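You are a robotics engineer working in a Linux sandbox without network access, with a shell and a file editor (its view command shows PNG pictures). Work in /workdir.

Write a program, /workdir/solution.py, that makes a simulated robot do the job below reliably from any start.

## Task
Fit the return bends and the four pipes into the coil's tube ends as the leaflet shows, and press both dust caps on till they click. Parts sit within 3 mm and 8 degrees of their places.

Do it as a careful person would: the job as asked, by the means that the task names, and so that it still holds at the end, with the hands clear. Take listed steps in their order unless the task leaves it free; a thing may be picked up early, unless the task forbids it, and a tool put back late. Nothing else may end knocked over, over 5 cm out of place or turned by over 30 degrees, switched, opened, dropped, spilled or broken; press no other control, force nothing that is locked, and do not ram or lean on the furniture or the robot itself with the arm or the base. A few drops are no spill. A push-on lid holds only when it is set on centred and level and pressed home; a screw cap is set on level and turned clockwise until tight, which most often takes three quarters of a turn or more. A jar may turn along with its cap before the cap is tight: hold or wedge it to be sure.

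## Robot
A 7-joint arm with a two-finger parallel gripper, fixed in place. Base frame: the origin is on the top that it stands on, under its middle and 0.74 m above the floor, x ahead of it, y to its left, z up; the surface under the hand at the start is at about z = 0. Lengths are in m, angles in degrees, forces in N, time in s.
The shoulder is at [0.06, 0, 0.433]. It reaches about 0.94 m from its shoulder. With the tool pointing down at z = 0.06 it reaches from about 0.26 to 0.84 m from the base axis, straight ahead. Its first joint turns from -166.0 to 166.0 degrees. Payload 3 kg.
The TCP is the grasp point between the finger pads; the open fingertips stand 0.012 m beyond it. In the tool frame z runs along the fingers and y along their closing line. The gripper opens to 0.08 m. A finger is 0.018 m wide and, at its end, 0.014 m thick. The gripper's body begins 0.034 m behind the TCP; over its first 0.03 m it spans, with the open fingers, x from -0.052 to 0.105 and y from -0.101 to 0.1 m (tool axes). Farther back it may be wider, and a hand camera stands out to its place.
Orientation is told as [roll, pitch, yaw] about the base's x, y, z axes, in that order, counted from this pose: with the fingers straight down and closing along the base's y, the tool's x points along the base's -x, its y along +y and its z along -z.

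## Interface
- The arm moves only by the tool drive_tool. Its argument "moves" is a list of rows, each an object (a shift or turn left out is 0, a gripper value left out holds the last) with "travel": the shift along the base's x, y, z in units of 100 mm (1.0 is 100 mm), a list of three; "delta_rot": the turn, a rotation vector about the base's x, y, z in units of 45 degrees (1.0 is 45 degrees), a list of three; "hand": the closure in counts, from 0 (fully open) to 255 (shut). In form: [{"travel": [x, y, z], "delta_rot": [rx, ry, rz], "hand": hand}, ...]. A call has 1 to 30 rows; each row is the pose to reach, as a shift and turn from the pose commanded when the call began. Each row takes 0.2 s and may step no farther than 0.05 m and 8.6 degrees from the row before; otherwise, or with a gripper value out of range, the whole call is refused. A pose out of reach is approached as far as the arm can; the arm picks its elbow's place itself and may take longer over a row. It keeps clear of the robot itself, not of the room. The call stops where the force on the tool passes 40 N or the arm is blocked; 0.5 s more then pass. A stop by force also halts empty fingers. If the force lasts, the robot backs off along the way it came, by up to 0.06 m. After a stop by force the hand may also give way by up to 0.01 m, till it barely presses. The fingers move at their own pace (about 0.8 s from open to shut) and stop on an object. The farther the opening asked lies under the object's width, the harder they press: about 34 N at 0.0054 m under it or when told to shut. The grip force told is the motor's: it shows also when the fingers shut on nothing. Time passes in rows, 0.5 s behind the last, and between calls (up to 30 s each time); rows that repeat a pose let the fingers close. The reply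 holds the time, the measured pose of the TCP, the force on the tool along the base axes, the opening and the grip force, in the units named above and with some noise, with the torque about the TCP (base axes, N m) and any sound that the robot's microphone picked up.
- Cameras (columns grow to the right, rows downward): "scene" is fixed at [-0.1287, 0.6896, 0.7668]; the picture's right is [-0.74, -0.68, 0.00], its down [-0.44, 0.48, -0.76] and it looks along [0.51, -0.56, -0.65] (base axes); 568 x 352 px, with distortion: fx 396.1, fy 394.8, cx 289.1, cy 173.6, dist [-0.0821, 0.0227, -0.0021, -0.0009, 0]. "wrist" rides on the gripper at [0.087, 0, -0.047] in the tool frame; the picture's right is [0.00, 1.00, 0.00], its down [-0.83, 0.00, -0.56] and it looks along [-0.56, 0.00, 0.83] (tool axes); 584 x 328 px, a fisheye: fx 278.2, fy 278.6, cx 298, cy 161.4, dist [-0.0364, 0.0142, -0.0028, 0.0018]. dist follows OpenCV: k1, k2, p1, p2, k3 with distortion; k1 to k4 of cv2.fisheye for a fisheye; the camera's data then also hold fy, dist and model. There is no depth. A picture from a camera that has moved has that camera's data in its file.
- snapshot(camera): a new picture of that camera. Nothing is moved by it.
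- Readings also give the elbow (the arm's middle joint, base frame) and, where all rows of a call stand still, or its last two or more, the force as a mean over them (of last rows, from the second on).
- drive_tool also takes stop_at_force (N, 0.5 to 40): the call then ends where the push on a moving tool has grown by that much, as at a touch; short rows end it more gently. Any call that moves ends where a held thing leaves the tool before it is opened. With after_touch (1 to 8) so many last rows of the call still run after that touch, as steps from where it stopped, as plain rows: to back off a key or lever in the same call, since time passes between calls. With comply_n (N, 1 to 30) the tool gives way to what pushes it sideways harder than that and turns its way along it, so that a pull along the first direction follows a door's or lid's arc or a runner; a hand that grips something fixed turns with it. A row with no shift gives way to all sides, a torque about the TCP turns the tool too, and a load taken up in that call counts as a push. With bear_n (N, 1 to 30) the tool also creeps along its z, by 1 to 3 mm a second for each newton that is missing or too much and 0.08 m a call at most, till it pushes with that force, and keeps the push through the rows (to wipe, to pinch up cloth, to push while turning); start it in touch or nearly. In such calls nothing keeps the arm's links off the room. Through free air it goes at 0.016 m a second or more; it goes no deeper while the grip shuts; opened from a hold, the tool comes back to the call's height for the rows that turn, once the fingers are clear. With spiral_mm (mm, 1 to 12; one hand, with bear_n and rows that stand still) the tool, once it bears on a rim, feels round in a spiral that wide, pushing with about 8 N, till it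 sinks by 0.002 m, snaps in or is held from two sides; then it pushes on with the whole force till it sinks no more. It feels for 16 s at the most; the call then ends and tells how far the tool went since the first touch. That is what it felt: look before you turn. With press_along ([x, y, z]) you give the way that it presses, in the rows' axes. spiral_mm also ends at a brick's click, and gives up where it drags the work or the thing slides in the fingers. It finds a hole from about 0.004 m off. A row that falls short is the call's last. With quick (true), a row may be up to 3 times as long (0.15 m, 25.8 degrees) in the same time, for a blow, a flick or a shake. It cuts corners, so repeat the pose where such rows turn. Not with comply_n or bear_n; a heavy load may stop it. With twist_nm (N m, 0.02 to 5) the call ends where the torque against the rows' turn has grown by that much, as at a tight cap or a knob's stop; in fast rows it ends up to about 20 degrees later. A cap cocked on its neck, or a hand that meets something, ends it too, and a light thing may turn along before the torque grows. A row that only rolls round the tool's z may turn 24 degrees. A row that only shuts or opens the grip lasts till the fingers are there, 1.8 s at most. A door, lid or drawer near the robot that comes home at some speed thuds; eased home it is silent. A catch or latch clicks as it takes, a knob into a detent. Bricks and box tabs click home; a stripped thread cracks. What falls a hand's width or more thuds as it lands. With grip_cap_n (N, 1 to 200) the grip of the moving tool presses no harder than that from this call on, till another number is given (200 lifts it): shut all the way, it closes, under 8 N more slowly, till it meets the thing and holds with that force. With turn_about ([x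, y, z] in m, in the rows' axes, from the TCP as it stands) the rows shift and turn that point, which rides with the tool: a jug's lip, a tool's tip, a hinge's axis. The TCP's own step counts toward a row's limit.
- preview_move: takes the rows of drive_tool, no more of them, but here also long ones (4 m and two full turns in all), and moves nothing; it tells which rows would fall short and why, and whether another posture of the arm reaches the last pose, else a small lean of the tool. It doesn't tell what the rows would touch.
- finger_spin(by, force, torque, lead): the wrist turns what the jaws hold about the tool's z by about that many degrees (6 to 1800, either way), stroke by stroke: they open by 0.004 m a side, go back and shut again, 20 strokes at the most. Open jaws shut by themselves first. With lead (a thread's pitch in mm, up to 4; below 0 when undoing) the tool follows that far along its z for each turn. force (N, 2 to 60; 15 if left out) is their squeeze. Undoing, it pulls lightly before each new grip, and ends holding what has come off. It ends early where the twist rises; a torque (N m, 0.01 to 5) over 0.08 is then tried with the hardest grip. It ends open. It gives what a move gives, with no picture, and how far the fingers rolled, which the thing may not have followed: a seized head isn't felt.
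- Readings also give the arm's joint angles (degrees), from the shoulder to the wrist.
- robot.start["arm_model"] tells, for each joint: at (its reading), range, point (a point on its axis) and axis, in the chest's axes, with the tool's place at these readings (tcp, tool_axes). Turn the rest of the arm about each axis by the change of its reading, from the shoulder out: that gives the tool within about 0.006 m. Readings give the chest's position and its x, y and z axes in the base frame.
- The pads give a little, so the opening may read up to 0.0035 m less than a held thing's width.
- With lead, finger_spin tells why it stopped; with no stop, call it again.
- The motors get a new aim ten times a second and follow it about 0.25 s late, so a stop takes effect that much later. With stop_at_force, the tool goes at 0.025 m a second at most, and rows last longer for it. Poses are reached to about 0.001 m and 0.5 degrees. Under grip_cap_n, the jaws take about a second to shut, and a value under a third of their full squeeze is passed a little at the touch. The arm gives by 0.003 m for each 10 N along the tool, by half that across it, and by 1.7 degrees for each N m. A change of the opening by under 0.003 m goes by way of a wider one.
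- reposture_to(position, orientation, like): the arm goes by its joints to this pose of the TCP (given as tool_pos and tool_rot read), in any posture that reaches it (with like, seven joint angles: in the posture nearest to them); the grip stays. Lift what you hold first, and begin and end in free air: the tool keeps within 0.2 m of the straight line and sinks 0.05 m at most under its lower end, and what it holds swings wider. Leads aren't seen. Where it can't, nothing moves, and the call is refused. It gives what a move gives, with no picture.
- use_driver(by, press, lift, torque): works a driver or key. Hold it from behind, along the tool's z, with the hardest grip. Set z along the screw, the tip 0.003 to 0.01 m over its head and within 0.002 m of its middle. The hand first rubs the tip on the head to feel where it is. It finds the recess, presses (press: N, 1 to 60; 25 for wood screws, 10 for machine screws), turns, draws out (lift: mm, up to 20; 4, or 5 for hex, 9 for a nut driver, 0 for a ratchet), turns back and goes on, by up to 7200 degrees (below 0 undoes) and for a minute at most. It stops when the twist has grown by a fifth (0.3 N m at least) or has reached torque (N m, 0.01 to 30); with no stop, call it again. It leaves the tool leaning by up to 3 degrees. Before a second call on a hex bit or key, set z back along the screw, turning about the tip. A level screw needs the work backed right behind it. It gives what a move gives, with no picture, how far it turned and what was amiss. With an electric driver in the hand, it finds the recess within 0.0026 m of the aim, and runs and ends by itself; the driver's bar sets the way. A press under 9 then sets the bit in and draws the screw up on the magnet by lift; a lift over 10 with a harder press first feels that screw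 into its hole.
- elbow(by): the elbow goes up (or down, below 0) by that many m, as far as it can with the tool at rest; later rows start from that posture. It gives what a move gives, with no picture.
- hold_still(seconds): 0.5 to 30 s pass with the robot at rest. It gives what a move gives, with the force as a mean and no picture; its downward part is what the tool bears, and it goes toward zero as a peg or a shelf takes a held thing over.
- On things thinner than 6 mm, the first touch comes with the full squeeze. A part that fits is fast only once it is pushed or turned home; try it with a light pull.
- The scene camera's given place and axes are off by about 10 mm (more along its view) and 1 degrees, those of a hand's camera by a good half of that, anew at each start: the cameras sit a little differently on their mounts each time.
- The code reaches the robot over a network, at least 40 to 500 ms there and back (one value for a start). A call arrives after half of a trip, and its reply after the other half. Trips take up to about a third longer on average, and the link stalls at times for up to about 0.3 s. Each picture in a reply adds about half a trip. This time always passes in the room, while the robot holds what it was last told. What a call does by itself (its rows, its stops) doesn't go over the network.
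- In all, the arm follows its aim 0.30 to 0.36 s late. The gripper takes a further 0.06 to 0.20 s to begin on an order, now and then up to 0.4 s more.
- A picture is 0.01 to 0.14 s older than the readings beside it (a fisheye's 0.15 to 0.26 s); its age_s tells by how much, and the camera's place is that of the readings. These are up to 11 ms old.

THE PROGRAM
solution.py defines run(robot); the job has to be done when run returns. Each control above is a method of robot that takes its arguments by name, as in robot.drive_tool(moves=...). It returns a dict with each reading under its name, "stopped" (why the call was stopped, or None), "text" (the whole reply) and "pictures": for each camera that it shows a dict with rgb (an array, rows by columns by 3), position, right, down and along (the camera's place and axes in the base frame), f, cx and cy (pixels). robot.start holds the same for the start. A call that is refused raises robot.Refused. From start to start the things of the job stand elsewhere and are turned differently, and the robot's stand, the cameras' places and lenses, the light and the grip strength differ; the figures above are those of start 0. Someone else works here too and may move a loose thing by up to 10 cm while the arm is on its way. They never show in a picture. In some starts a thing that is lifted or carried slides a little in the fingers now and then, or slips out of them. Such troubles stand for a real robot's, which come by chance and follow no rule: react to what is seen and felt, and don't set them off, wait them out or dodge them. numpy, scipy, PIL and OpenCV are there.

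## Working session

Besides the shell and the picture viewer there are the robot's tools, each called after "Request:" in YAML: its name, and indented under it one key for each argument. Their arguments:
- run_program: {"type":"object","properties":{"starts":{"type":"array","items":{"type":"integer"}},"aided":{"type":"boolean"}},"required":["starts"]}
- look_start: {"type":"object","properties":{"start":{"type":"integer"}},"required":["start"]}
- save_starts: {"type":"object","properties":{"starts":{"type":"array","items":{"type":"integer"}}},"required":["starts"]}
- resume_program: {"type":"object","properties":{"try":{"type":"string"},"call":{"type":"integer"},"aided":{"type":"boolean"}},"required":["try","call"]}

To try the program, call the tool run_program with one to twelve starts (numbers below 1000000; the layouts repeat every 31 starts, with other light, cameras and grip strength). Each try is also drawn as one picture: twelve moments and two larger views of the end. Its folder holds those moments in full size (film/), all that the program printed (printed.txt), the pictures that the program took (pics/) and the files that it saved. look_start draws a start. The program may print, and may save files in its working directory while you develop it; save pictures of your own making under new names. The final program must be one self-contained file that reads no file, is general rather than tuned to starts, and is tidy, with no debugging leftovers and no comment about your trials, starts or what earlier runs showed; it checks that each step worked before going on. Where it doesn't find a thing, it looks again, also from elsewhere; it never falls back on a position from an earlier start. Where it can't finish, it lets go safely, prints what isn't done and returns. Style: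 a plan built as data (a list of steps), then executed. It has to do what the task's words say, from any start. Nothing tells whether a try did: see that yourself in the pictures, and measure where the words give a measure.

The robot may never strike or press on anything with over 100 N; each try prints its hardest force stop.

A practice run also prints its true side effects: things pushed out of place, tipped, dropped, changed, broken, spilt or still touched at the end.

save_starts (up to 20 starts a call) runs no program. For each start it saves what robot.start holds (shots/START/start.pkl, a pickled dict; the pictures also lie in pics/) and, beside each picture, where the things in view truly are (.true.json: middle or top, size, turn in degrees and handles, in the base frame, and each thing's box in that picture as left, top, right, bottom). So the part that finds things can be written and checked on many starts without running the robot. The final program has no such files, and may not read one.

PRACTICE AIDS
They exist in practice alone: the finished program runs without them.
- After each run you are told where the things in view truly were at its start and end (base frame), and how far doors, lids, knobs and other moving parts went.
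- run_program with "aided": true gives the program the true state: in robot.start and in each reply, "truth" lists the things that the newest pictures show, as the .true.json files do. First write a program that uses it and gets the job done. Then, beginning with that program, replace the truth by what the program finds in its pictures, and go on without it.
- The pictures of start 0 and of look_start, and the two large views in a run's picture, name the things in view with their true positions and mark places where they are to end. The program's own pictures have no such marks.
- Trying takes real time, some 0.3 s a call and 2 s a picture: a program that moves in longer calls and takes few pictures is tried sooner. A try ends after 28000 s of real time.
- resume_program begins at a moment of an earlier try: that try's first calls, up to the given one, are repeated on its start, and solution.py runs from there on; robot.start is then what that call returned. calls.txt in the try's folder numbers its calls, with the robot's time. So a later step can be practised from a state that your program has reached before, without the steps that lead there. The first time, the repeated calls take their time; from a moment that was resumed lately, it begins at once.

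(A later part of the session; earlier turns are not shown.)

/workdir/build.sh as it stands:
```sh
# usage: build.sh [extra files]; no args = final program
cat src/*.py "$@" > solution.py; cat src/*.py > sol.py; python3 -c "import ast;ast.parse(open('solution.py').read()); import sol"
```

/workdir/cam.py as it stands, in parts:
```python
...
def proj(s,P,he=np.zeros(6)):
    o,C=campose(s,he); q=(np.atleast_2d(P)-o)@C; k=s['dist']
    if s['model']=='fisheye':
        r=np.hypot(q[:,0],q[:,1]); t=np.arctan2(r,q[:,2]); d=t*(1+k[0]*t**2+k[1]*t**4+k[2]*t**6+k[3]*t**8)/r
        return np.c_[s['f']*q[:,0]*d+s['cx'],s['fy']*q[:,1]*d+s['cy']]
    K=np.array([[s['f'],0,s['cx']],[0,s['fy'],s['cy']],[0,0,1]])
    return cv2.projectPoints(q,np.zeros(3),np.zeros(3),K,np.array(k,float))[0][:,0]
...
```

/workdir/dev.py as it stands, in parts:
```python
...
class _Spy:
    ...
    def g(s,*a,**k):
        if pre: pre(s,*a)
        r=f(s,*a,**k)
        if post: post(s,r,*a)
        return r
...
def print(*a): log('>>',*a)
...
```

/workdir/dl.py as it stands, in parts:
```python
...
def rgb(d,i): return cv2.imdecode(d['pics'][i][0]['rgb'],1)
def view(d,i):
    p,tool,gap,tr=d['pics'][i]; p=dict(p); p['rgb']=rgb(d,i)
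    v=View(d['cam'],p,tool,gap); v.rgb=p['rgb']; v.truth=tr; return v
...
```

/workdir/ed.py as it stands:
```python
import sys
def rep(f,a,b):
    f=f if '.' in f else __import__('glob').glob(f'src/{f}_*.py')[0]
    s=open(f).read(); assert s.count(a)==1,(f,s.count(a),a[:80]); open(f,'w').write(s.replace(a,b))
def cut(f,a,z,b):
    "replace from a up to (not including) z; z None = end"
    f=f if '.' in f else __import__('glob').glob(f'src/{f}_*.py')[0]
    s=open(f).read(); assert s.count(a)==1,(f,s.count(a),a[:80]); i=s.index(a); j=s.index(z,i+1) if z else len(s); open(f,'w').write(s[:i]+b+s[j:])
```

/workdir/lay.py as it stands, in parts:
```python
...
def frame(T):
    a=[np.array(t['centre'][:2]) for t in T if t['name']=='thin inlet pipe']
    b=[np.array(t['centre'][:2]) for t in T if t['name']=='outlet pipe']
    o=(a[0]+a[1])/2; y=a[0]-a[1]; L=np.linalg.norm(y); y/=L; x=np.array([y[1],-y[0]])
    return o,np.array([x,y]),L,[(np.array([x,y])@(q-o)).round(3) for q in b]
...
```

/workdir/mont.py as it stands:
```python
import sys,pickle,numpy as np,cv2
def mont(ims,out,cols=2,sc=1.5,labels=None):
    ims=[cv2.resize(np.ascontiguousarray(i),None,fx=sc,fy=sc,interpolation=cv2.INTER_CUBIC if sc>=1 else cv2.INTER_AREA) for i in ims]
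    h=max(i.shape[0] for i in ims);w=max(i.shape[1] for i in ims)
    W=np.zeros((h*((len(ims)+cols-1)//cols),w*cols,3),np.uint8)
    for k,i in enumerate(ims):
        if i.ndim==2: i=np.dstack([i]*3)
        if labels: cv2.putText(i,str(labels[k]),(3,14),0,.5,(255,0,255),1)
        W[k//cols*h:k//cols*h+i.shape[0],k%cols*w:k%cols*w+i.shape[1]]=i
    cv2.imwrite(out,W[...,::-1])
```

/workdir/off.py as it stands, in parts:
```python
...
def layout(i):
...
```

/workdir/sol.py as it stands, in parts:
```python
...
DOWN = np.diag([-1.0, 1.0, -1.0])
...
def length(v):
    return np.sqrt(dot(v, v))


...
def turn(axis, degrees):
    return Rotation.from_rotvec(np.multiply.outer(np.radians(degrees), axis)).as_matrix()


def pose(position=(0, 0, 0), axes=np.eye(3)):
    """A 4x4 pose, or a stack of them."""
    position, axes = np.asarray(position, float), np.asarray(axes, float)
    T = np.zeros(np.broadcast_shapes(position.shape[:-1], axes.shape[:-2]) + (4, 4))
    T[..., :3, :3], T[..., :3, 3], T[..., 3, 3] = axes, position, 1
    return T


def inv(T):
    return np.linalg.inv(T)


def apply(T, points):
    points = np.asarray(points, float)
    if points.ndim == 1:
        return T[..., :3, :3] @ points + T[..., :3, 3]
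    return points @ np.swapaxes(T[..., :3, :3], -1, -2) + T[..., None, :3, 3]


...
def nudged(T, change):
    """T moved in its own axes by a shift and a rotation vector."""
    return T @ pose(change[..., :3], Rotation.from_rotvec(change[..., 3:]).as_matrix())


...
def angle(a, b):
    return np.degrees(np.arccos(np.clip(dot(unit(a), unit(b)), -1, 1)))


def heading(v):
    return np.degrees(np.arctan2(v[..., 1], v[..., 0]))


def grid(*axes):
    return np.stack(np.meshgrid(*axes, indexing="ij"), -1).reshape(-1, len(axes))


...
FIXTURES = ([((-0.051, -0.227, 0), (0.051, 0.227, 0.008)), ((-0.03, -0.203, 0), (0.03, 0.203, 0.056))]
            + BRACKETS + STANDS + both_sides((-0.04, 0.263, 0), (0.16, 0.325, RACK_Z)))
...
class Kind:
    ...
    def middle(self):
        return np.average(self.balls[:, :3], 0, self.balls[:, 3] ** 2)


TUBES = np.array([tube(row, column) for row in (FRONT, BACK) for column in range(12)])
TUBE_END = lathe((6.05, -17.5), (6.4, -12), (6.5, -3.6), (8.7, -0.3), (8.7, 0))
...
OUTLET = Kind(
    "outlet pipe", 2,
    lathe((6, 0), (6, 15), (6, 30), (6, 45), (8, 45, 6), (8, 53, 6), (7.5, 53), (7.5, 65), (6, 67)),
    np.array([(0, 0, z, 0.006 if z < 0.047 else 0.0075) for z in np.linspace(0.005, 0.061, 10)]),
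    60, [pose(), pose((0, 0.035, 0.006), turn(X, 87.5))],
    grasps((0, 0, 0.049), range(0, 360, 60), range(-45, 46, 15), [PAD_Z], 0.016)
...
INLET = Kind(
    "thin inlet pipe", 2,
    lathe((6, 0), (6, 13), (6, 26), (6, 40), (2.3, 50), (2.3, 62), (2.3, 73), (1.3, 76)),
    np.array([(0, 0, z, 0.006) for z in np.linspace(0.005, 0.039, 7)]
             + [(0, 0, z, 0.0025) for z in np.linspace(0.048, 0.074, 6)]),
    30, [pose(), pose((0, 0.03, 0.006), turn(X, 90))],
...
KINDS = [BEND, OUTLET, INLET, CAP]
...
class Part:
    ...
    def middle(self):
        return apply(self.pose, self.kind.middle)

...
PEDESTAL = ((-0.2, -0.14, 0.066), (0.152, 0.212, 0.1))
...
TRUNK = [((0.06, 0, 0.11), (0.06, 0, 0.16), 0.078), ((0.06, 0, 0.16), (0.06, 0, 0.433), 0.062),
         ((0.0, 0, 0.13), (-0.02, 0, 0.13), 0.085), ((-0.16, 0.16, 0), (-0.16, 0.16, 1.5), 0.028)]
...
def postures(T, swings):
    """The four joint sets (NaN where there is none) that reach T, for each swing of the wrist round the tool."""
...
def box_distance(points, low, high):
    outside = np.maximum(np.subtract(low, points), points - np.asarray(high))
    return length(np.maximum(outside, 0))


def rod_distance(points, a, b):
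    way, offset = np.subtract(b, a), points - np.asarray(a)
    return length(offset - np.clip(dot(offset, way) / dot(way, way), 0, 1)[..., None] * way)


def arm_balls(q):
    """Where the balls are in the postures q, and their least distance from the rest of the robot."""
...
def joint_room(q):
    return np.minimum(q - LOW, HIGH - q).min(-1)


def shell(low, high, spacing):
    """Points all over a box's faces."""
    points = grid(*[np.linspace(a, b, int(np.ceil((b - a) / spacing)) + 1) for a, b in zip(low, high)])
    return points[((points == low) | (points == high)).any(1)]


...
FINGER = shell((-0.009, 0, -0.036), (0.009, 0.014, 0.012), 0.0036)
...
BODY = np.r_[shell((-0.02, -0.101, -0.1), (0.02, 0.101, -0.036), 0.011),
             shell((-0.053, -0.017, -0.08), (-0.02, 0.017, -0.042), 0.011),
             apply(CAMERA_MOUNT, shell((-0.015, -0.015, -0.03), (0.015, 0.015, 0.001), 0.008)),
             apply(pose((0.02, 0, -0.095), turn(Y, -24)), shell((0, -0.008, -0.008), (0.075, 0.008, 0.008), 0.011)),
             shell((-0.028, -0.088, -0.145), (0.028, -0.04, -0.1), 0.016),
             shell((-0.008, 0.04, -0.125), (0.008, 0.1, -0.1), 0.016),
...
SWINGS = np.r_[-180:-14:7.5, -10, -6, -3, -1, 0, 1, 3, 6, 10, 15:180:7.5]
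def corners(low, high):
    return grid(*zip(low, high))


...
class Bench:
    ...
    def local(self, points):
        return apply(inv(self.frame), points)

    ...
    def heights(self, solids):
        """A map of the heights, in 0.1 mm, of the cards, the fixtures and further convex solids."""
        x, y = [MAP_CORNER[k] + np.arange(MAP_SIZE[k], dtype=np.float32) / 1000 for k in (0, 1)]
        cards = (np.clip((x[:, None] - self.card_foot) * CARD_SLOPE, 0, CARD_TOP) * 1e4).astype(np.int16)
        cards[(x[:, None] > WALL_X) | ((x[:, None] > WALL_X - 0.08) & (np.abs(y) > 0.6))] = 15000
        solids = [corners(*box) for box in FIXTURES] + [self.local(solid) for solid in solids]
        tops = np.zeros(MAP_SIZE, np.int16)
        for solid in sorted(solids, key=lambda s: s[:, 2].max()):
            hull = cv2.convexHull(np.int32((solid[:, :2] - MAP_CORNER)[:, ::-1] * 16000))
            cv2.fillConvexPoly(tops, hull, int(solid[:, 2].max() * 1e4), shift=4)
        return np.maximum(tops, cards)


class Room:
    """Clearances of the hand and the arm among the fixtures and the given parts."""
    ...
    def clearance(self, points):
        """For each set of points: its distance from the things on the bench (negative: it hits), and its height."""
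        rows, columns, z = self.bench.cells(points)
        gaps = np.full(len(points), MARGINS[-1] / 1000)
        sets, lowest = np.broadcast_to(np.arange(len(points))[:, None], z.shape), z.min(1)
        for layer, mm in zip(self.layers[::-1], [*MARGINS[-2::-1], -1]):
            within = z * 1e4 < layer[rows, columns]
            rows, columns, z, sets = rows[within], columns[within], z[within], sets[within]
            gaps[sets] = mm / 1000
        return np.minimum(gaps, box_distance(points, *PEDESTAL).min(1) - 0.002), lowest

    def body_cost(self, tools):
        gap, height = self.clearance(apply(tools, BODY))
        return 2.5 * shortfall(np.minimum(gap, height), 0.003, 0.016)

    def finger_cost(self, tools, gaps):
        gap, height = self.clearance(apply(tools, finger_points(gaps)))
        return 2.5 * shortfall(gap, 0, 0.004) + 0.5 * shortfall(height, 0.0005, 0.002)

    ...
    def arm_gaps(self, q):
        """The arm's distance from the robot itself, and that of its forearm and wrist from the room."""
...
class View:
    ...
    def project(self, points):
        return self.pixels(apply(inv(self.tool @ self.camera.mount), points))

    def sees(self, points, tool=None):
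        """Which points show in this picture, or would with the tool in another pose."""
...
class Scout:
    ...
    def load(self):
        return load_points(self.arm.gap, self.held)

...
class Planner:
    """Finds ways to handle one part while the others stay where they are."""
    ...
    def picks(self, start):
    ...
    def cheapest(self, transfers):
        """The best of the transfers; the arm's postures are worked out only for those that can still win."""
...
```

View /workdir/pics/lay.png

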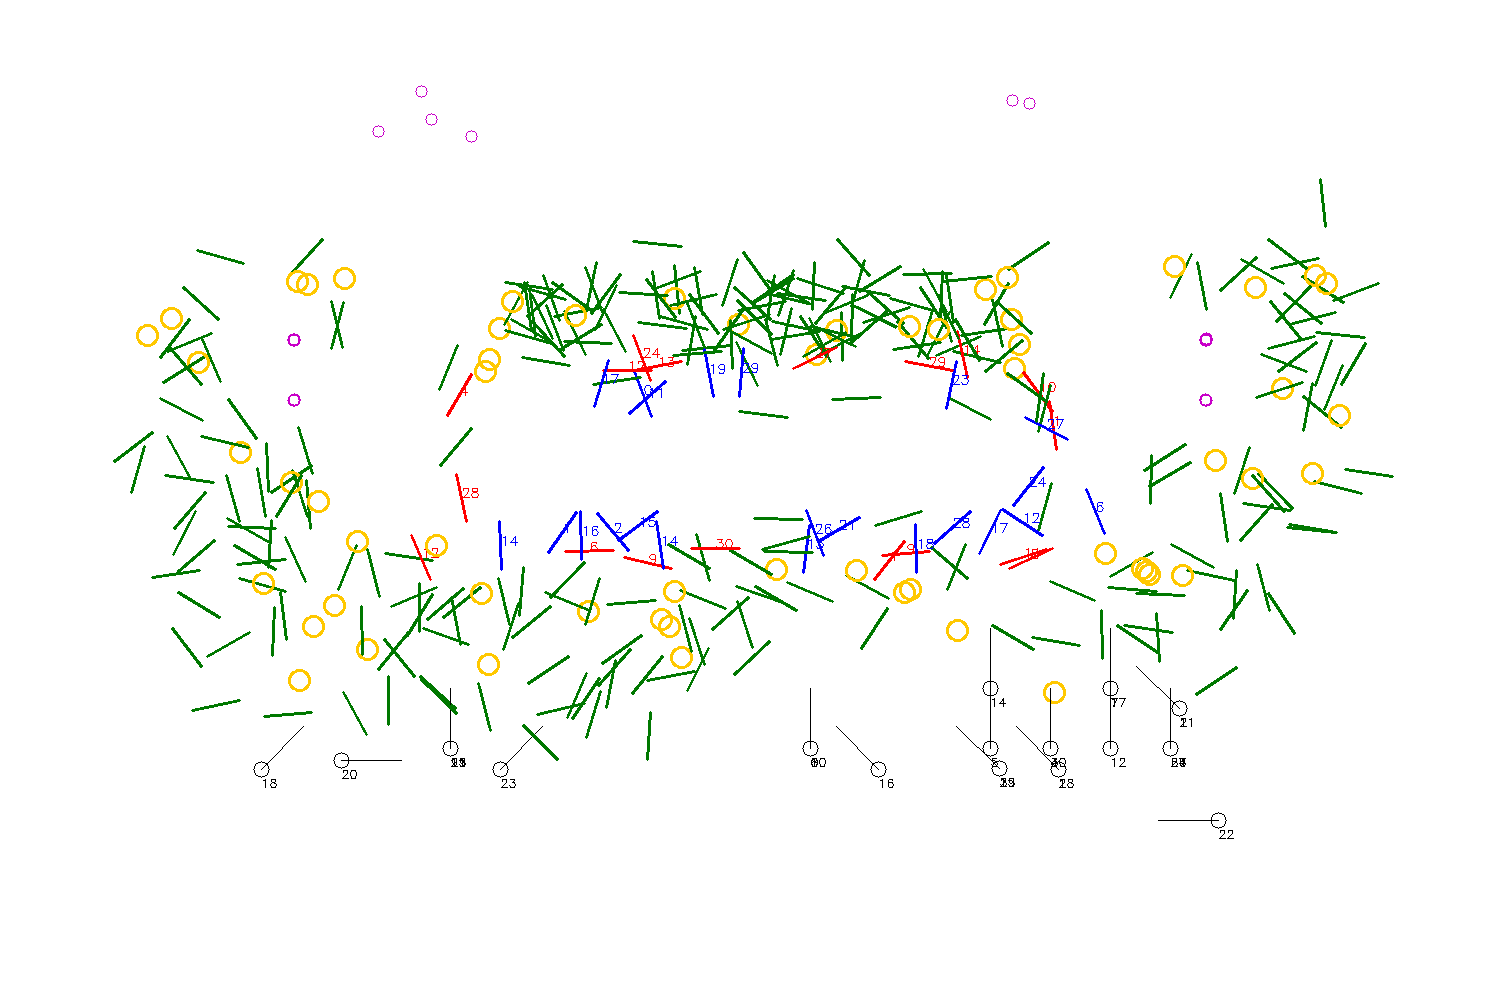

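```bash
cd /workdir && python3 - <<'E'
from ed import *
rep('d','''        solids = [corners(*box) for box in FIXTURES] + [self.local(solid) for solid in solids]
''','''        solids = ([corners(*box) for box in FIXTURES] + [TUBE_END[-1] + end for end in TUBES]
                  + [self.local(solid) for solid in solids])
''')
rep('d','box_distance(points, *PEDESTAL).min(1) - 0.002','box_distance(points, *PEDESTAL).min(1) - 0.005')
E
sh build.sh dev.py
cat > hard.py <<'E'
from off import *
import pickle
near=np.array([0,0,0,130,0,50,0.])
for i in map(int,sys.argv[1:]):
    b,parts=layout(i)
    for p in parts:
        pl=Planner(b,p.kind,[o for o in parts if o is not p and o.kind in(OUTLET,INLET)],near); pk=list(pl.picks(p.pose))
        best=pl.cheapest(pk)
        if best.cost>7: print(i,p.kind.name[:6],b.local(p.middle).round(3),'base',p.middle[:2].round(3),'t%d'%angle(p.pose[:3,2],Z),'hand',len(pk),'best %.1f'%best.cost,flush=True)
E
time (python3 hard.py $(seq 0 2 30) > /tmp/a & python3 hard.py $(seq 1 2 30) > /tmp/b; wait); sort -n /tmp/a /tmp/b; python3 -c "
from sol import *
print(len(BODY),len(FINGER),[len(k.grasps) for k in KINDS])"
```

```text
1 return [-0.084 -0.117  0.006] base [ 0.282 -0.023] t89 hand 6 best 7.6
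2 return [-0.039 -0.431  0.023] base [ 0.127 -0.171] t0 hand 11 best 8.3
4 return [0.054 0.243 0.006] base [0.354 0.493] t89 hand 0 best inf
5 return [-0.086 -0.166  0.023] base [0.214 0.034] t0 hand 2 best inf
6 return [-0.106 -0.098  0.023] base [0.194 0.252] t0 hand 6 best 9.0
7 return [ 0.043 -0.183  0.031] base [0.293 0.117] t0 hand 27 best inf
9 return [-0.087  0.085  0.006] base [ 0.213 -0.165] t89 hand 1 best inf
9 return [-0.1    0.152  0.023] base [ 0.2   -0.098] t0 hand 0 best inf
10 dust c [-0.139  0.067  0.008] base [0.161 0.117] t0 hand 0 best inf
11 return [-0.08  -0.228  0.006] base [0.242 0.002] t89 hand 2 best inf
11 return [-0.087 -0.318  0.023] base [ 0.173 -0.057] t0 hand 8 best 9.2
13 return [-0.118  0.152  0.023] base [ 0.182 -0.098] t0 hand 4 best inf
14 return [-0.049 -0.124  0.031] base [0.201 0.076] t0 hand 0 best inf
15 return [-0.12   0.254  0.023] base [0.18  0.004] t0 hand 7 best inf
17 return [-0.06  -0.2    0.028] base [0.19 0.1 ] t15 hand 0 best inf
18 outlet [ 0.1   -0.38   0.042] base [ 0.87  -0.304] t0 hand 112 best 8.0
22 outlet [0.1   0.38  0.042] base [ 0.83 -0.4 ] t0 hand 112 best 9.1
22 return [ 0.038 -0.011  0.031] base [ 0.439 -0.338] t0 hand 0 best inf
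25 dust c [0.146 0.369 0.008] base [0.753 0.122] t0 hand 0 best inf
26 dust c [-0.108 -0.134  0.008] base [0.192 0.216] t0 hand 0 best inf
26 return [-0.112 -0.342  0.023] base [0.188 0.008] t0 hand 22 best 7.5
28 return [-0.056 -0.169  0.028] base [ 0.265 -0.08 ] t15 hand 27 best 7.6
30 return [-0.073  0.029  0.006] base [0.227 0.279] t89 hand 6 best 8.7
934 294 [624, 210, 164, 248]
real	0m38.762s
user	1m11.879s
sys	0m0.824s
```

```bash
cd /workdir && cat > wide.py <<'E'
from off import *
near=np.array([0,0,0,130,0,50,0.]); rng=np.random.default_rng(0)
H=[(4,.05,.24),(5,-.09,-.17),(7,.04,-.18),(9,-.09,.09),(9,-.1,.15),(10,-.14,.07),(11,-.08,-.23,'11_11'),(13,-.12,.15),(14,-.05,-.12,'11_14'),(15,-.12,.25),(17,-.06,-.2,'11_17'),(22,.04,-.01),(26,-.11,-.13)]
def get(i,x,y,src=None):
    b,parts=layout(i)
    if src: d=load(src); b,parts=d['cam'].bench,d['P']
    p=min(parts,key=lambda p:length(b.local(p.middle)[:2]-(x,y)))
    return b,parts,p
def wide(i,x,y,src=None):
    b,parts,p=get(i,x,y,src)
    room=Room(b,[o for o in parts if o.kind in(OUTLET,INLET)]); R=[]; nh=0
    Gs=[g for g in p.kind.grasps if (p.pose@g.tool)[2,2]<-.3]
    for it in range(12):
        N=2000; k=rng.integers(len(Gs),size=N); T=np.array([g.tool for g in Gs])[k]; W=np.array([g.width for g in Gs])[k]
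        j=np.c_[rng.uniform(-.005,.005,N),np.zeros(N),rng.uniform(-.002,.001,N),np.zeros(N),rng.uniform(-.2,.2,N),np.zeros(N)]
        r=np.c_[np.zeros((N,3)),rng.normal(0,.25,N),np.zeros(N),rng.normal(0,.3,N)]
        tools=nudged(nudged(p.pose@T,j)@pose(.007*Z),r)@pose(-.007*Z)
        balls=apply(inv(tools)@p.pose,p.kind.balls[:,:3]); rad=p.kind.balls[:,3]
        d2=np.maximum(np.abs(balls[...,0])-.009,0)**2+np.maximum(balls[...,2]-.012,0)**2
        ext=np.where(d2<rad**2,np.abs(balls[...,1])+np.sqrt(np.maximum(rad**2-d2,0)),0); ext=np.where((W[:,None]<.013)&(ext>.03),0,ext).max(1)
        gap=np.maximum(2*ext,W)+.004
        ok=np.isfinite(room.finger_cost(tools,gap)); idx=np.flatnonzero(ok)
        idx=idx[np.isfinite(room.body_cost(tools[idx]))] if len(idx) else idx
        nh+=len(idx)
        for n in idx[:150]:
            q=postures(tools[n],SWINGS).reshape(-1,7); q=q[joint_room(q)>1]
            if len(q):
                own,rm=room.arm_gaps(q); m=np.minimum(own,rm); a=m.argmax()
                R.append((m[a],own[a],np.degrees(length(r[n])),W[n],np.degrees(r[n,[3,5]]).round(),(j[n,0]*1e3).round(),tools[n][:3,2].round(2),tools[n][:3,0].round(2),q[a].round()))
    print(i,p.kind.name,p.middle.round(3),'x',p.pose[:3,0].round(2),'z',p.pose[:3,2].round(2),'coil',b.frame[:2,3].round(2),round(heading(b.frame[:3,0])),'hand',nh,'arm',[sum(r[0]>t for r in R) for t in(0,.006,.012,.02)])
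    for r in sorted(R,key=lambda r:r[2]/10-min(r[0],.014)*500)[:2]: print('    %.3f %.3f'%r[:2],*r[3:])
if __name__=='__main__':
  for h in H[int(sys.argv[1])::2]: wide(*h)
E
time (python3 wide.py 0 > /tmp/a & python3 wide.py 1 > /tmp/b; wait); cat /tmp/a /tmp/b | tr -s ' '
```

```text
4 return bend [0.354 0.493 0.006] x [ 0.87 -0.5 0. ] z [0.5 0.87 0. ] coil [0.3 0.25] 0 hand 123 arm [np.int64(123), np.int64(123), np.int64(123), np.int64(123)]
 0.059 0.107 0.012 [-0. 1.] 2.0 [-0.17 -0.3 -0.94] [ 0.48 0.81 -0.34] [ 16. 73. 47. 92. -58. 66. -151.]
 0.080 0.109 0.012 [-2. 1.] 2.0 [-0.33 -0.52 -0.79] [-0.4 -0.68 0.61] [54. 66. 8. 76. -6. 76. 4.]
7 return bend [0.293 0.117 0.031] x [0.45 0.89 0. ] z [0. 0. 1.] coil [0.25 0.3 ] 0 hand 990 arm [np.int64(990), np.int64(990), np.int64(990), np.int64(990)]
 0.090 0.103 0.012 [0. 0.] -2.0 [-0.56 0.28 -0.78] [-0.69 0.36 0.63] [-130. -43. 154. 143. 67. 53. -14.]
 0.099 0.107 0.012 [-1. -0.] -3.0 [-0.64 0.35 -0.69] [-0.62 0.31 0.72] [-127. -49. 149. 138. 68. 66. -17.]
9 return bend [ 0.2 -0.098 0.023] x [-0.72 0.69 0. ] z [0. 0. 1.] coil [ 0.3 -0.25] 0 hand 33 arm [np.int64(33), np.int64(31), np.int64(13), np.int64(0)]
 0.014 0.014 0.012 [ -2. -12.] -3.0 [-0.31 0.34 -0.89] [-0.77 0.45 0.45] [ 20. 42. -33. 159. 78. 39. -62.]
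 0.014 0.014 0.012 [-11. -7.] 4.0 [-0.3 0.55 -0.78] [-0.67 0.47 0.58] [-127. -84. 125. 154. 94. 99. -62.]
11 return bend [0.24 0.003 0.007] x [-0.46 -0.89 -0. ] z [-0.89 0.46 -0. ] coil [0.46 0.11] -45 hand 77 arm [np.int64(64), np.int64(63), np.int64(57), np.int64(21)]
 0.017 0.017 0.052 [-1. 3.] 4.0 [ 0.25 0. -0.97] [0.97 0. 0.25] [ 98. 64. -31. 165. 162. 49. 96.]
 0.014 0.014 0.052 [ 2. -2.] -0.0 [ 0.24 0.05 -0.97] [0.97 0.09 0.25] [-90. -61. 149. 166. 162. 51. 82.]
14 return bend [0.2 0.076 0.031] x [-0.28 0.96 -0.02] z [0.02 0.02 1. ] coil [0.25 0.2 ] 0 hand 0 arm [0, 0, 0, 0]
17 return bend [0.19 0.099 0.028] x [ 0.87 -0.44 0.21] z [-0.19 0.08 0.98] coil [0.25 0.3 ] 0 hand 23 arm [np.int64(19), np.int64(16), np.int64(10), np.int64(0)]
 0.015 0.015 0.012 [ -2. -19.] 2.0 [-0.41 0.27 -0.87] [-0.89 0.08 0.44] [-70. -62. 131. 166. 112. 81. -44.]
 0.014 0.014 0.012 [ 0. -20.] 5.0 [-0.4 0.21 -0.89] [-0.9 0.07 0.42] [-65. -63. 131. 166. 114. 80. -41.]
26 dust cap [0.192 0.216 0.008] x [1. 0. 0.] z [0. 0. 1.] coil [0.3 0.35] 0 hand 0 arm [0, 0, 0, 0]
5 return bend [0.214 0.034 0.023] x [0.66 0.75 0. ] z [0. 0. 1.] coil [0.3 0.2] 0 hand 8 arm [np.int64(8), np.int64(6), np.int64(2), np.int64(0)]
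 0.015 0.015 0.0438 [ 14. -21.] 4.0 [-0.06 0.37 -0.93] [ 0.92 -0.34 -0.2 ] [-98. -60. 138. 168. 130. 74. 115.]
 0.012 0.012 0.012 [ 2. 23.] 4.0 [ 0.04 0.08 -1. ] [0.9 0.43 0.07] [-95. -46. 148. 165. 142. 38. 69.]
9 return bend [ 0.213 -0.165 0.006] x [-0.22 -0.97 0. ] z [-0.97 0.22 0. ] coil [ 0.3 -0.25] 0 hand 28 arm [np.int64(28), np.int64(24), np.int64(16), np.int64(2)]
 0.015 0.015 0.012 [-1. -7.] -5.0 [ 0.28 -0.04 -0.96] [-0.95 0.09 -0.29] [ -51. 38. 1. 152. 154. 24. -199.]
 0.016 0.016 0.012 [-5. -7.] -1.0 [ 0.21 0.04 -0.98] [-0.97 0.1 -0.21] [ 163. -41. 161. 153. 136. 30. -163.]
10 dust cap [0.161 0.117 0.008] x [1. 0. 0.] z [0. 0. 1.] coil [0.3 0.05] 0 hand 1 arm [np.int64(1), np.int64(0), np.int64(0), np.int64(0)]
 0.003 0.003 0.021 [ 6. -1.] 4.0 [-0.69 -0.11 -0.72] [-0.72 -0.02 0.69] [ 8. 43. 16. 159. -1. 22. 21.]
13 return bend [ 0.182 -0.098 0.023] x [0.39 0.92 0. ] z [0. 0. 1.] coil [ 0.3 -0.25] 0 hand 92 arm [np.int64(90), np.int64(22), np.int64(0), np.int64(0)]
 0.008 0.008 0.0438 [-1. -1.] 5.0 [-0.47 0.22 -0.86] [-0.79 0.32 0.52] [-38. 35. -4. 165. -32. 12. 14.]
 0.011 0.011 0.0438 [-14. 4.] 5.0 [-0.46 0.45 -0.77] [-0.69 0.36 0.62] [ 17. 49. -33. 155. 66. 48. -56.]
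15 return bend [0.18 0.004 0.023] x [-0.66 0.75 0. ] z [0. 0. 1.] coil [ 0.3 -0.25] 0 hand 54 arm [np.int64(17), np.int64(13), np.int64(5), np.int64(1)]
 0.017 0.017 0.012 [ 29. -12.] 3.0 [-0.72 0.09 -0.69] [-0.61 0.41 0.68] [-90. -75. 131. 155. 84. 88. -30.]
 0.011 0.011 0.0438 [ 1. 19.] -3.0 [-0.61 -0.55 -0.57] [-0.63 -0.11 0.77] [-91. -61. 147. 151. 53. 52. -29.]
22 return bend [ 0.439 -0.338 0.031] x [-0.99 0.12 0. ] z [0. 0. 1.] coil [ 0.45 -0.3 ] -90 hand 129 arm [np.int64(129), np.int64(129), np.int64(129), np.int64(129)]
 0.059 0.092 0.012 [ 1. -2.] -3.0 [ 0.03 0.34 -0.94] [0.08 0.94 0.34] [-54. 48. 9. 114. 15. 33. 34.]
 0.053 0.100 0.012 [ 2. -2.] 4.0 [ 0.07 0.32 -0.94] [-0.08 -0.94 -0.33] [ -14. 54. -29. 111. 62. 48. -174.]
real	0m13.051s
user	0m21.691s
sys	0m1.784s
```

```bash
cd /workdir && cat > t9.py <<'E'
from dl import *
from mont import mont
ims=[]
for r,c in(('11_10',(.161,.117,.008)),('11_14',(.2,.076,.031))):
    d=load(r); V=[view(d,i) for i in range(len(d['pics']))]; c=np.array(c)
    V=[v for v in V if v.sees(c[None]+.01*Z)[0]]; V.sort(key=lambda v:length(v.eye-c))
    for v in V[:2]:
        im=v.rgb.copy()
        for p in v.project(shell(*PEDESTAL,.01)[np.isin(shell(*PEDESTAL,.01),np.ravel(PEDESTAL)).sum(1)>=2]): cv2.circle(im,tuple(map(int,p)),1,(255,0,0),-1)
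        ims.append(im)
for i in (26,14): ims.append(cv2.resize(cv2.imread(f'shots/{i}/pics/000_scene.png')[...,::-1],(584,328)))
mont(ims,'pics/m.png',2,1.3)
E
python3 t9.py
```

```text
(no output)
```

View /workdir/pics/m.png

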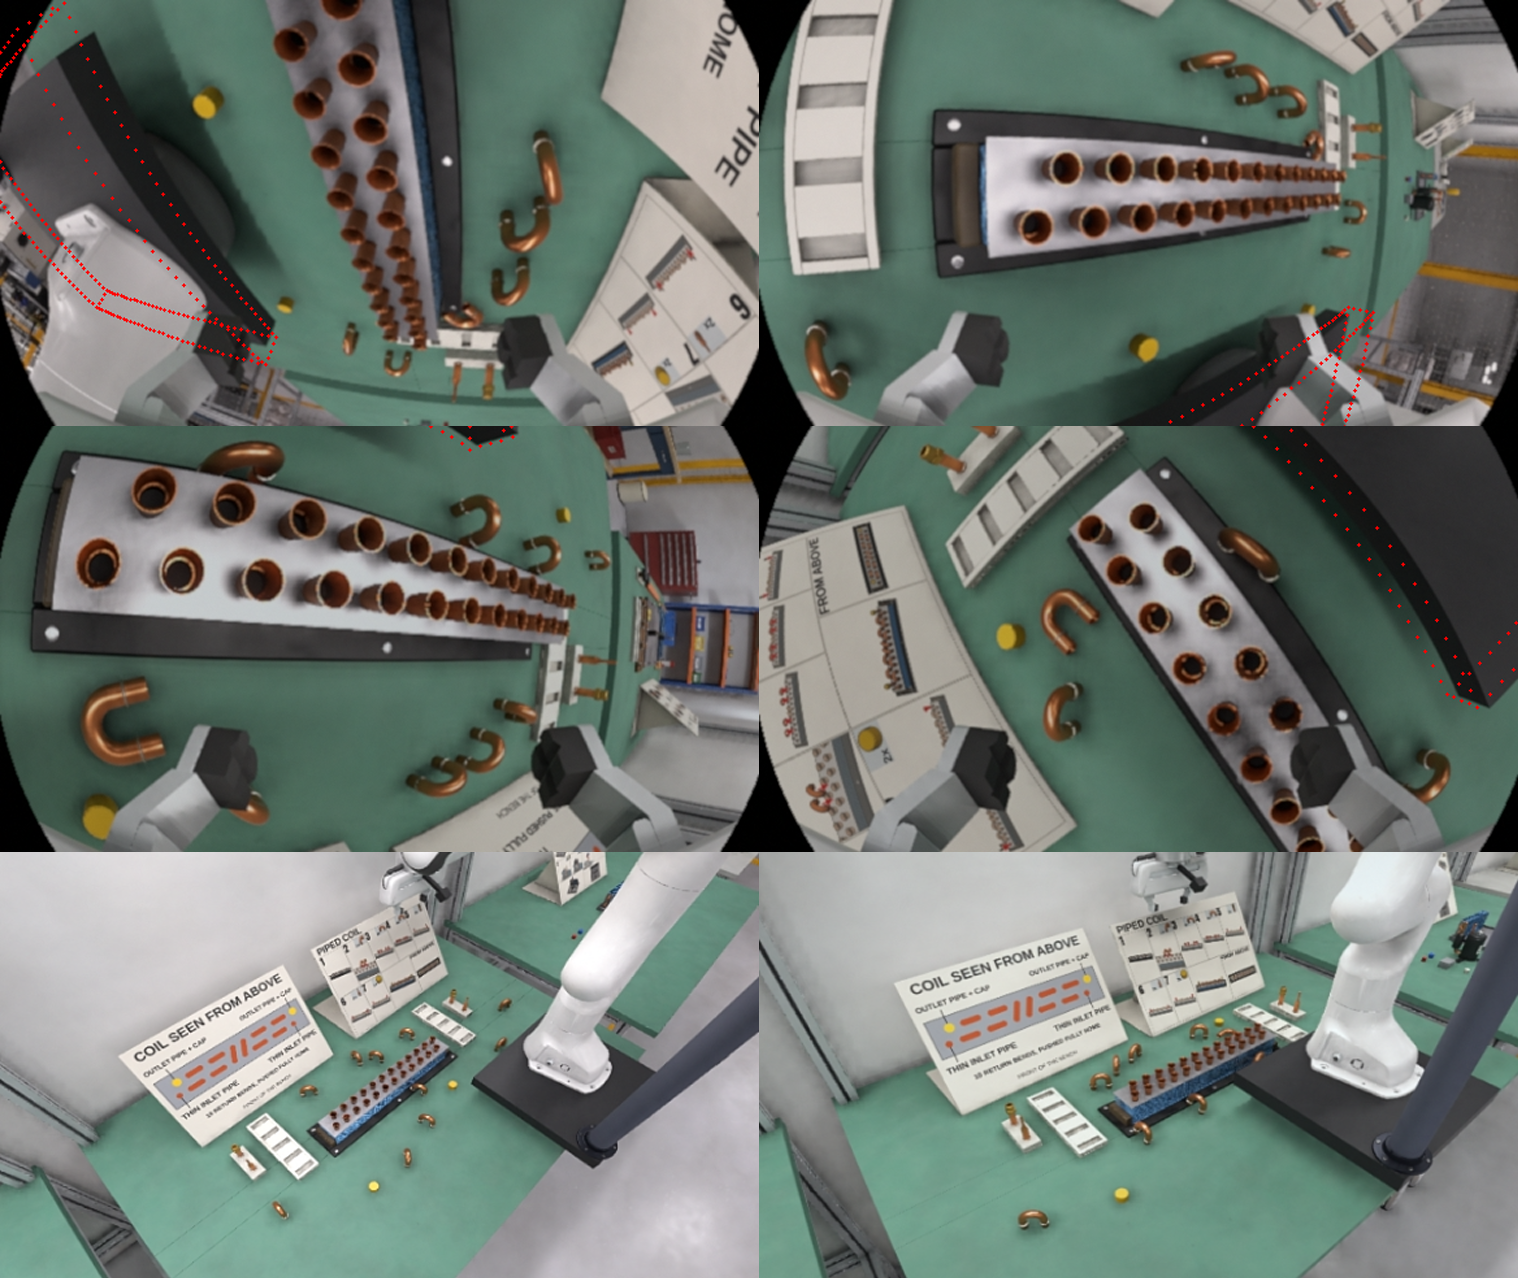

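```bash
cd /workdir && cat cam.py | head -30; cat > t9.py <<'E'
from dl import *
from mont import mont
import pickle,cam
ims=[]
xs=np.arange(.3,-.3,-.003); ys=np.arange(.33,-.27,-.003)
for i in range(31):
    s=pickle.load(open(f'shots/{i}/start.pkl','rb')); p=s['pictures']['scene']
    P=grid(xs,ys,[.1]); uv=cam.proj(p,P).reshape(len(xs),len(ys),2).astype(np.float32)
    im=cv2.remap(np.asarray(p['rgb']),uv,None,cv2.INTER_LINEAR); im=(255*(im/255)**.6).astype(np.uint8)
    f=lambda x,y:(int((.33-y)/.003),int((.3-x)/.003))
    cv2.rectangle(im,f(.152,.212),f(-.2,-.14),(255,0,0),1); ims.append(im)
mont(ims,'pics/m.png',8,1,[str(i) for i in range(31)])
print(s.keys())
E
python3 t9.py
```

```text
import numpy as np, cv2, pickle
from scipy.spatial.transform import Rotation as Rot
from scipy.optimize import least_squares
def campose(s,he=np.zeros(6)):
    C=np.array([s['right'],s['down'],s['along']]).T; u,_,vt=np.linalg.svd(C); C=u@vt
    return np.array(s['position'])+C@he[:3], C@Rot.from_rotvec(he[3:]).as_matrix()
def proj(s,P,he=np.zeros(6)):
    o,C=campose(s,he); q=(np.atleast_2d(P)-o)@C; k=s['dist']
    if s['model']=='fisheye':
        r=np.hypot(q[:,0],q[:,1]); t=np.arctan2(r,q[:,2]); d=t*(1+k[0]*t**2+k[1]*t**4+k[2]*t**6+k[3]*t**8)/r
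        return np.c_[s['f']*q[:,0]*d+s['cx'],s['fy']*q[:,1]*d+s['cy']]
    K=np.array([[s['f'],0,s['cx']],[0,s['fy'],s['cy']],[0,0,1]])
    return cv2.projectPoints(q,np.zeros(3),np.zeros(3),K,np.array(k,float))[0][:,0]
def ray(s,uv,he=np.zeros(6)):
    o,C=campose(s,he); K=np.array([[s['f'],0,s['cx']],[0,s['fy'],s['cy']],[0,0,1]]); uv=np.array(uv,float).reshape(-1,1,2)
    n=(cv2.fisheye.undistortPoints if s['model']=='fisheye' else cv2.undistortPoints)(uv,K,np.array(s['dist'],float))[:,0]
    d=np.c_[n,np.ones(len(n))]@C.T
    return o,d/np.linalg.norm(d,axis=1)[:,None]
def onz(s,uv,z,he=np.zeros(6)):
    o,d=ray(s,uv,he); return o+d*((z-o[2])/d[:,2])[:,None]
dict_keys(['stopped', 'text', 'time_s', 'tool_pos', 'tool_rot', 'contact_force', 'torque', 'finger_gap', 'grasp_force', 'joint angles', 'elbow', 'chest position', 'chest axes', 'pictures', 'arm_model'])
```

View /workdir/pics/m.png

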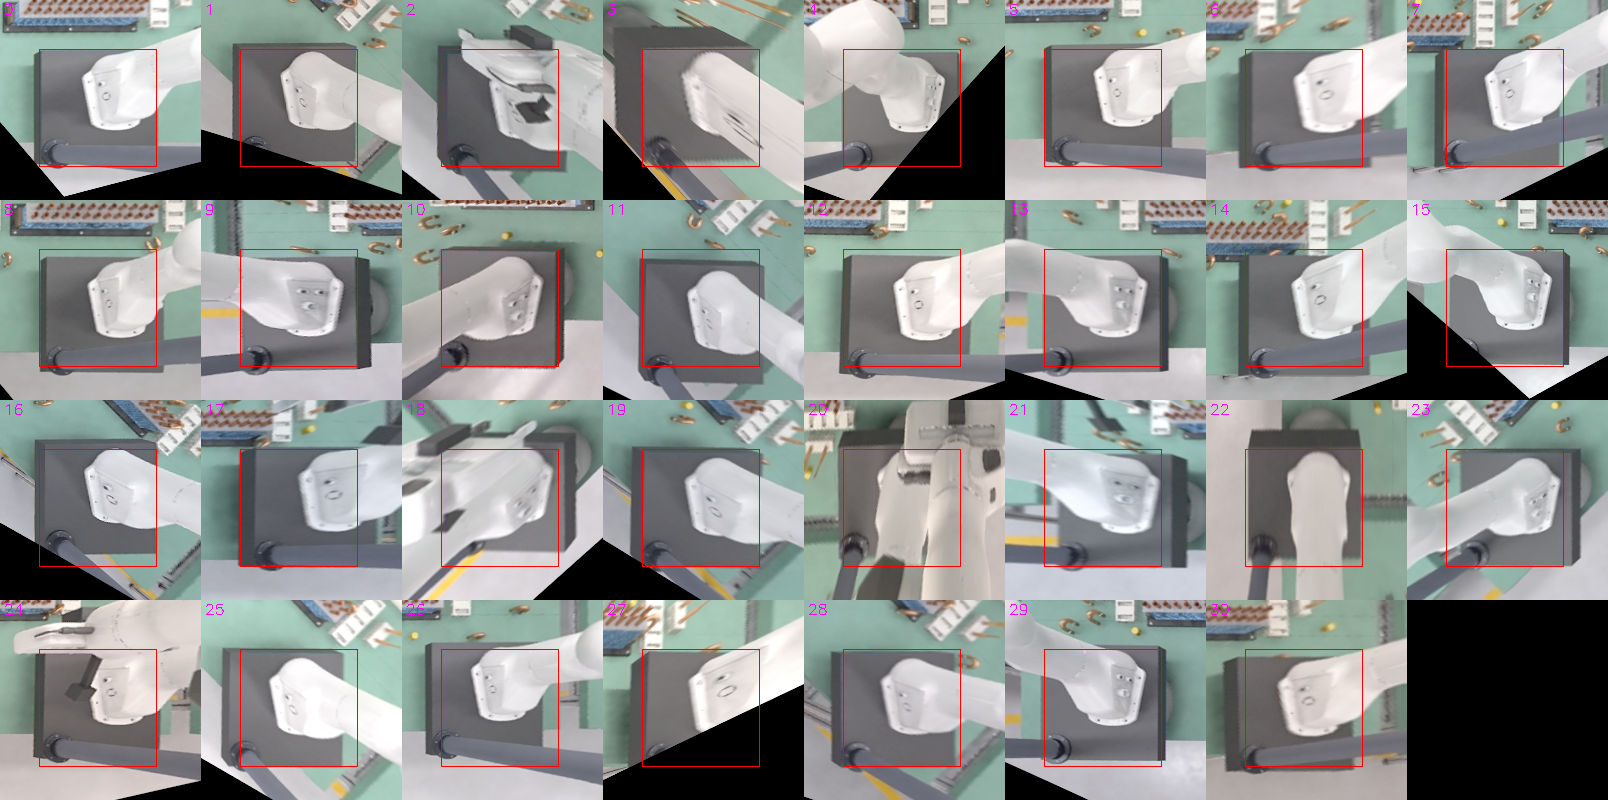

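```bash
cd /workdir && cat t3.py | head -20; sed -n 238,247p runs/014_start0/calls.txt | cut -c1-260; sed -n 145,150p runs/014_start16/calls.txt | cut -c1-260; cat > t9.py <<'E'
from dl import *
for x,R in [(.176,turn(Y,30)@turn(Z,180)),(.147,turn(Y,45)@turn(Z,180)),(.221,turn(Y,30)),(.191,turn(Y,45)),(.174,turn(Y,55))]:
    T=pose((x,.004,.04),R@DOWN); q=postures(T,SWINGS).reshape(-1,7); q=q[joint_room(q)>0]
    P=apply(T,BODY)
    print(x,T[:3,2].round(2),T[:3,0].round(2),'balls',arm_balls(q)[1].max().round(4),'plate',box_distance(P,(-.2,-.14,.07),(.15,.21,.1)).min().round(4),'trunk',[(rod_distance(P,a,b)-r).min().round(4) for a,b,r in TRUNK[:2]])
E
python3 t9.py; grep -h -A3 "fall short" runs/015*/log.txt | head -8 | cut -c1-400
```

```text
from dl import *
for r in sys.argv[1:]:
    d=load(r); b=d['cam'].bench; print(r)
    cam=d['cam']=Camera(); V=[view(d,i) for i in range(9)]
    S=[(*spot_coil(v),v) for v in V[:3]]
    s=max(S,key=lambda s:s[0]); cam.bench=b=Bench(s[1])
    for n in (3,5,9):
        t=time.time();align(cam,V[:n]); a=b.frame[:2,3].copy(),cam.mount[:3,3].copy(); t1=time.time()-t
        m=calibrate(cam,V[:n],(8,5,3)); print(' ',n,*a,'%.2f'%m,b.frame[:3,3],cam.mount[:3,3],rotvec(CAMERA_MOUNT,cam.mount).round(1),'%.1f %.1f'%(t1,time.time()-t))
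    m=calibrate(cam,V[3:],(2,2)); print('  %.2f'%m,b.frame[:3,3],heading(b.frame[:3,0]).round(2),cam.mount[:3,3],rotvec(CAMERA_MOUNT,cam.mount).round(1))
238 471.6 s drive_tool
239 472.9 s drive_tool
240 474.1 s drive_tool
241 476.2 s drive_tool
242 477.6 s drive_tool
243 480.9 s drive_tool
244 482.4 s reposture_to
245 485.8 s reposture_to
246 487.6 s drive_tool
247 490.6 s reposture_to
145 257.6 s drive_tool
146 258.8 s drive_tool
147 260.3 s drive_tool
148 264.1 s drive_tool
149 269.1 s reposture_to
150 270.9 s drive_tool
0.176 [-0.5   0.   -0.87] [ 0.87 -0.   -0.5 ] balls 0.0079 plate 0.0031 trunk [np.float64(0.0135), np.float64(0.0456)]
0.147 [-0.71  0.   -0.71] [ 0.71 -0.   -0.71] balls -0.0009 plate 0.0009 trunk [np.float64(0.0014), np.float64(0.0333)]
0.221 [-0.5   0.   -0.87] [-0.87  0.    0.5 ] balls 0.0126 plate 0.0225 trunk [np.float64(0.0141), np.float64(0.0303)]
0.191 [-0.71  0.   -0.71] [-0.71  0.    0.71] balls 0.0092 plate 0.0356 trunk [np.float64(0.0099), np.float64(0.0287)]
0.174 [-0.82  0.   -0.57] [-0.57  0.    0.82] balls 0.0108 plate 0.0392 trunk [np.float64(0.0103), np.float64(0.028)]
```

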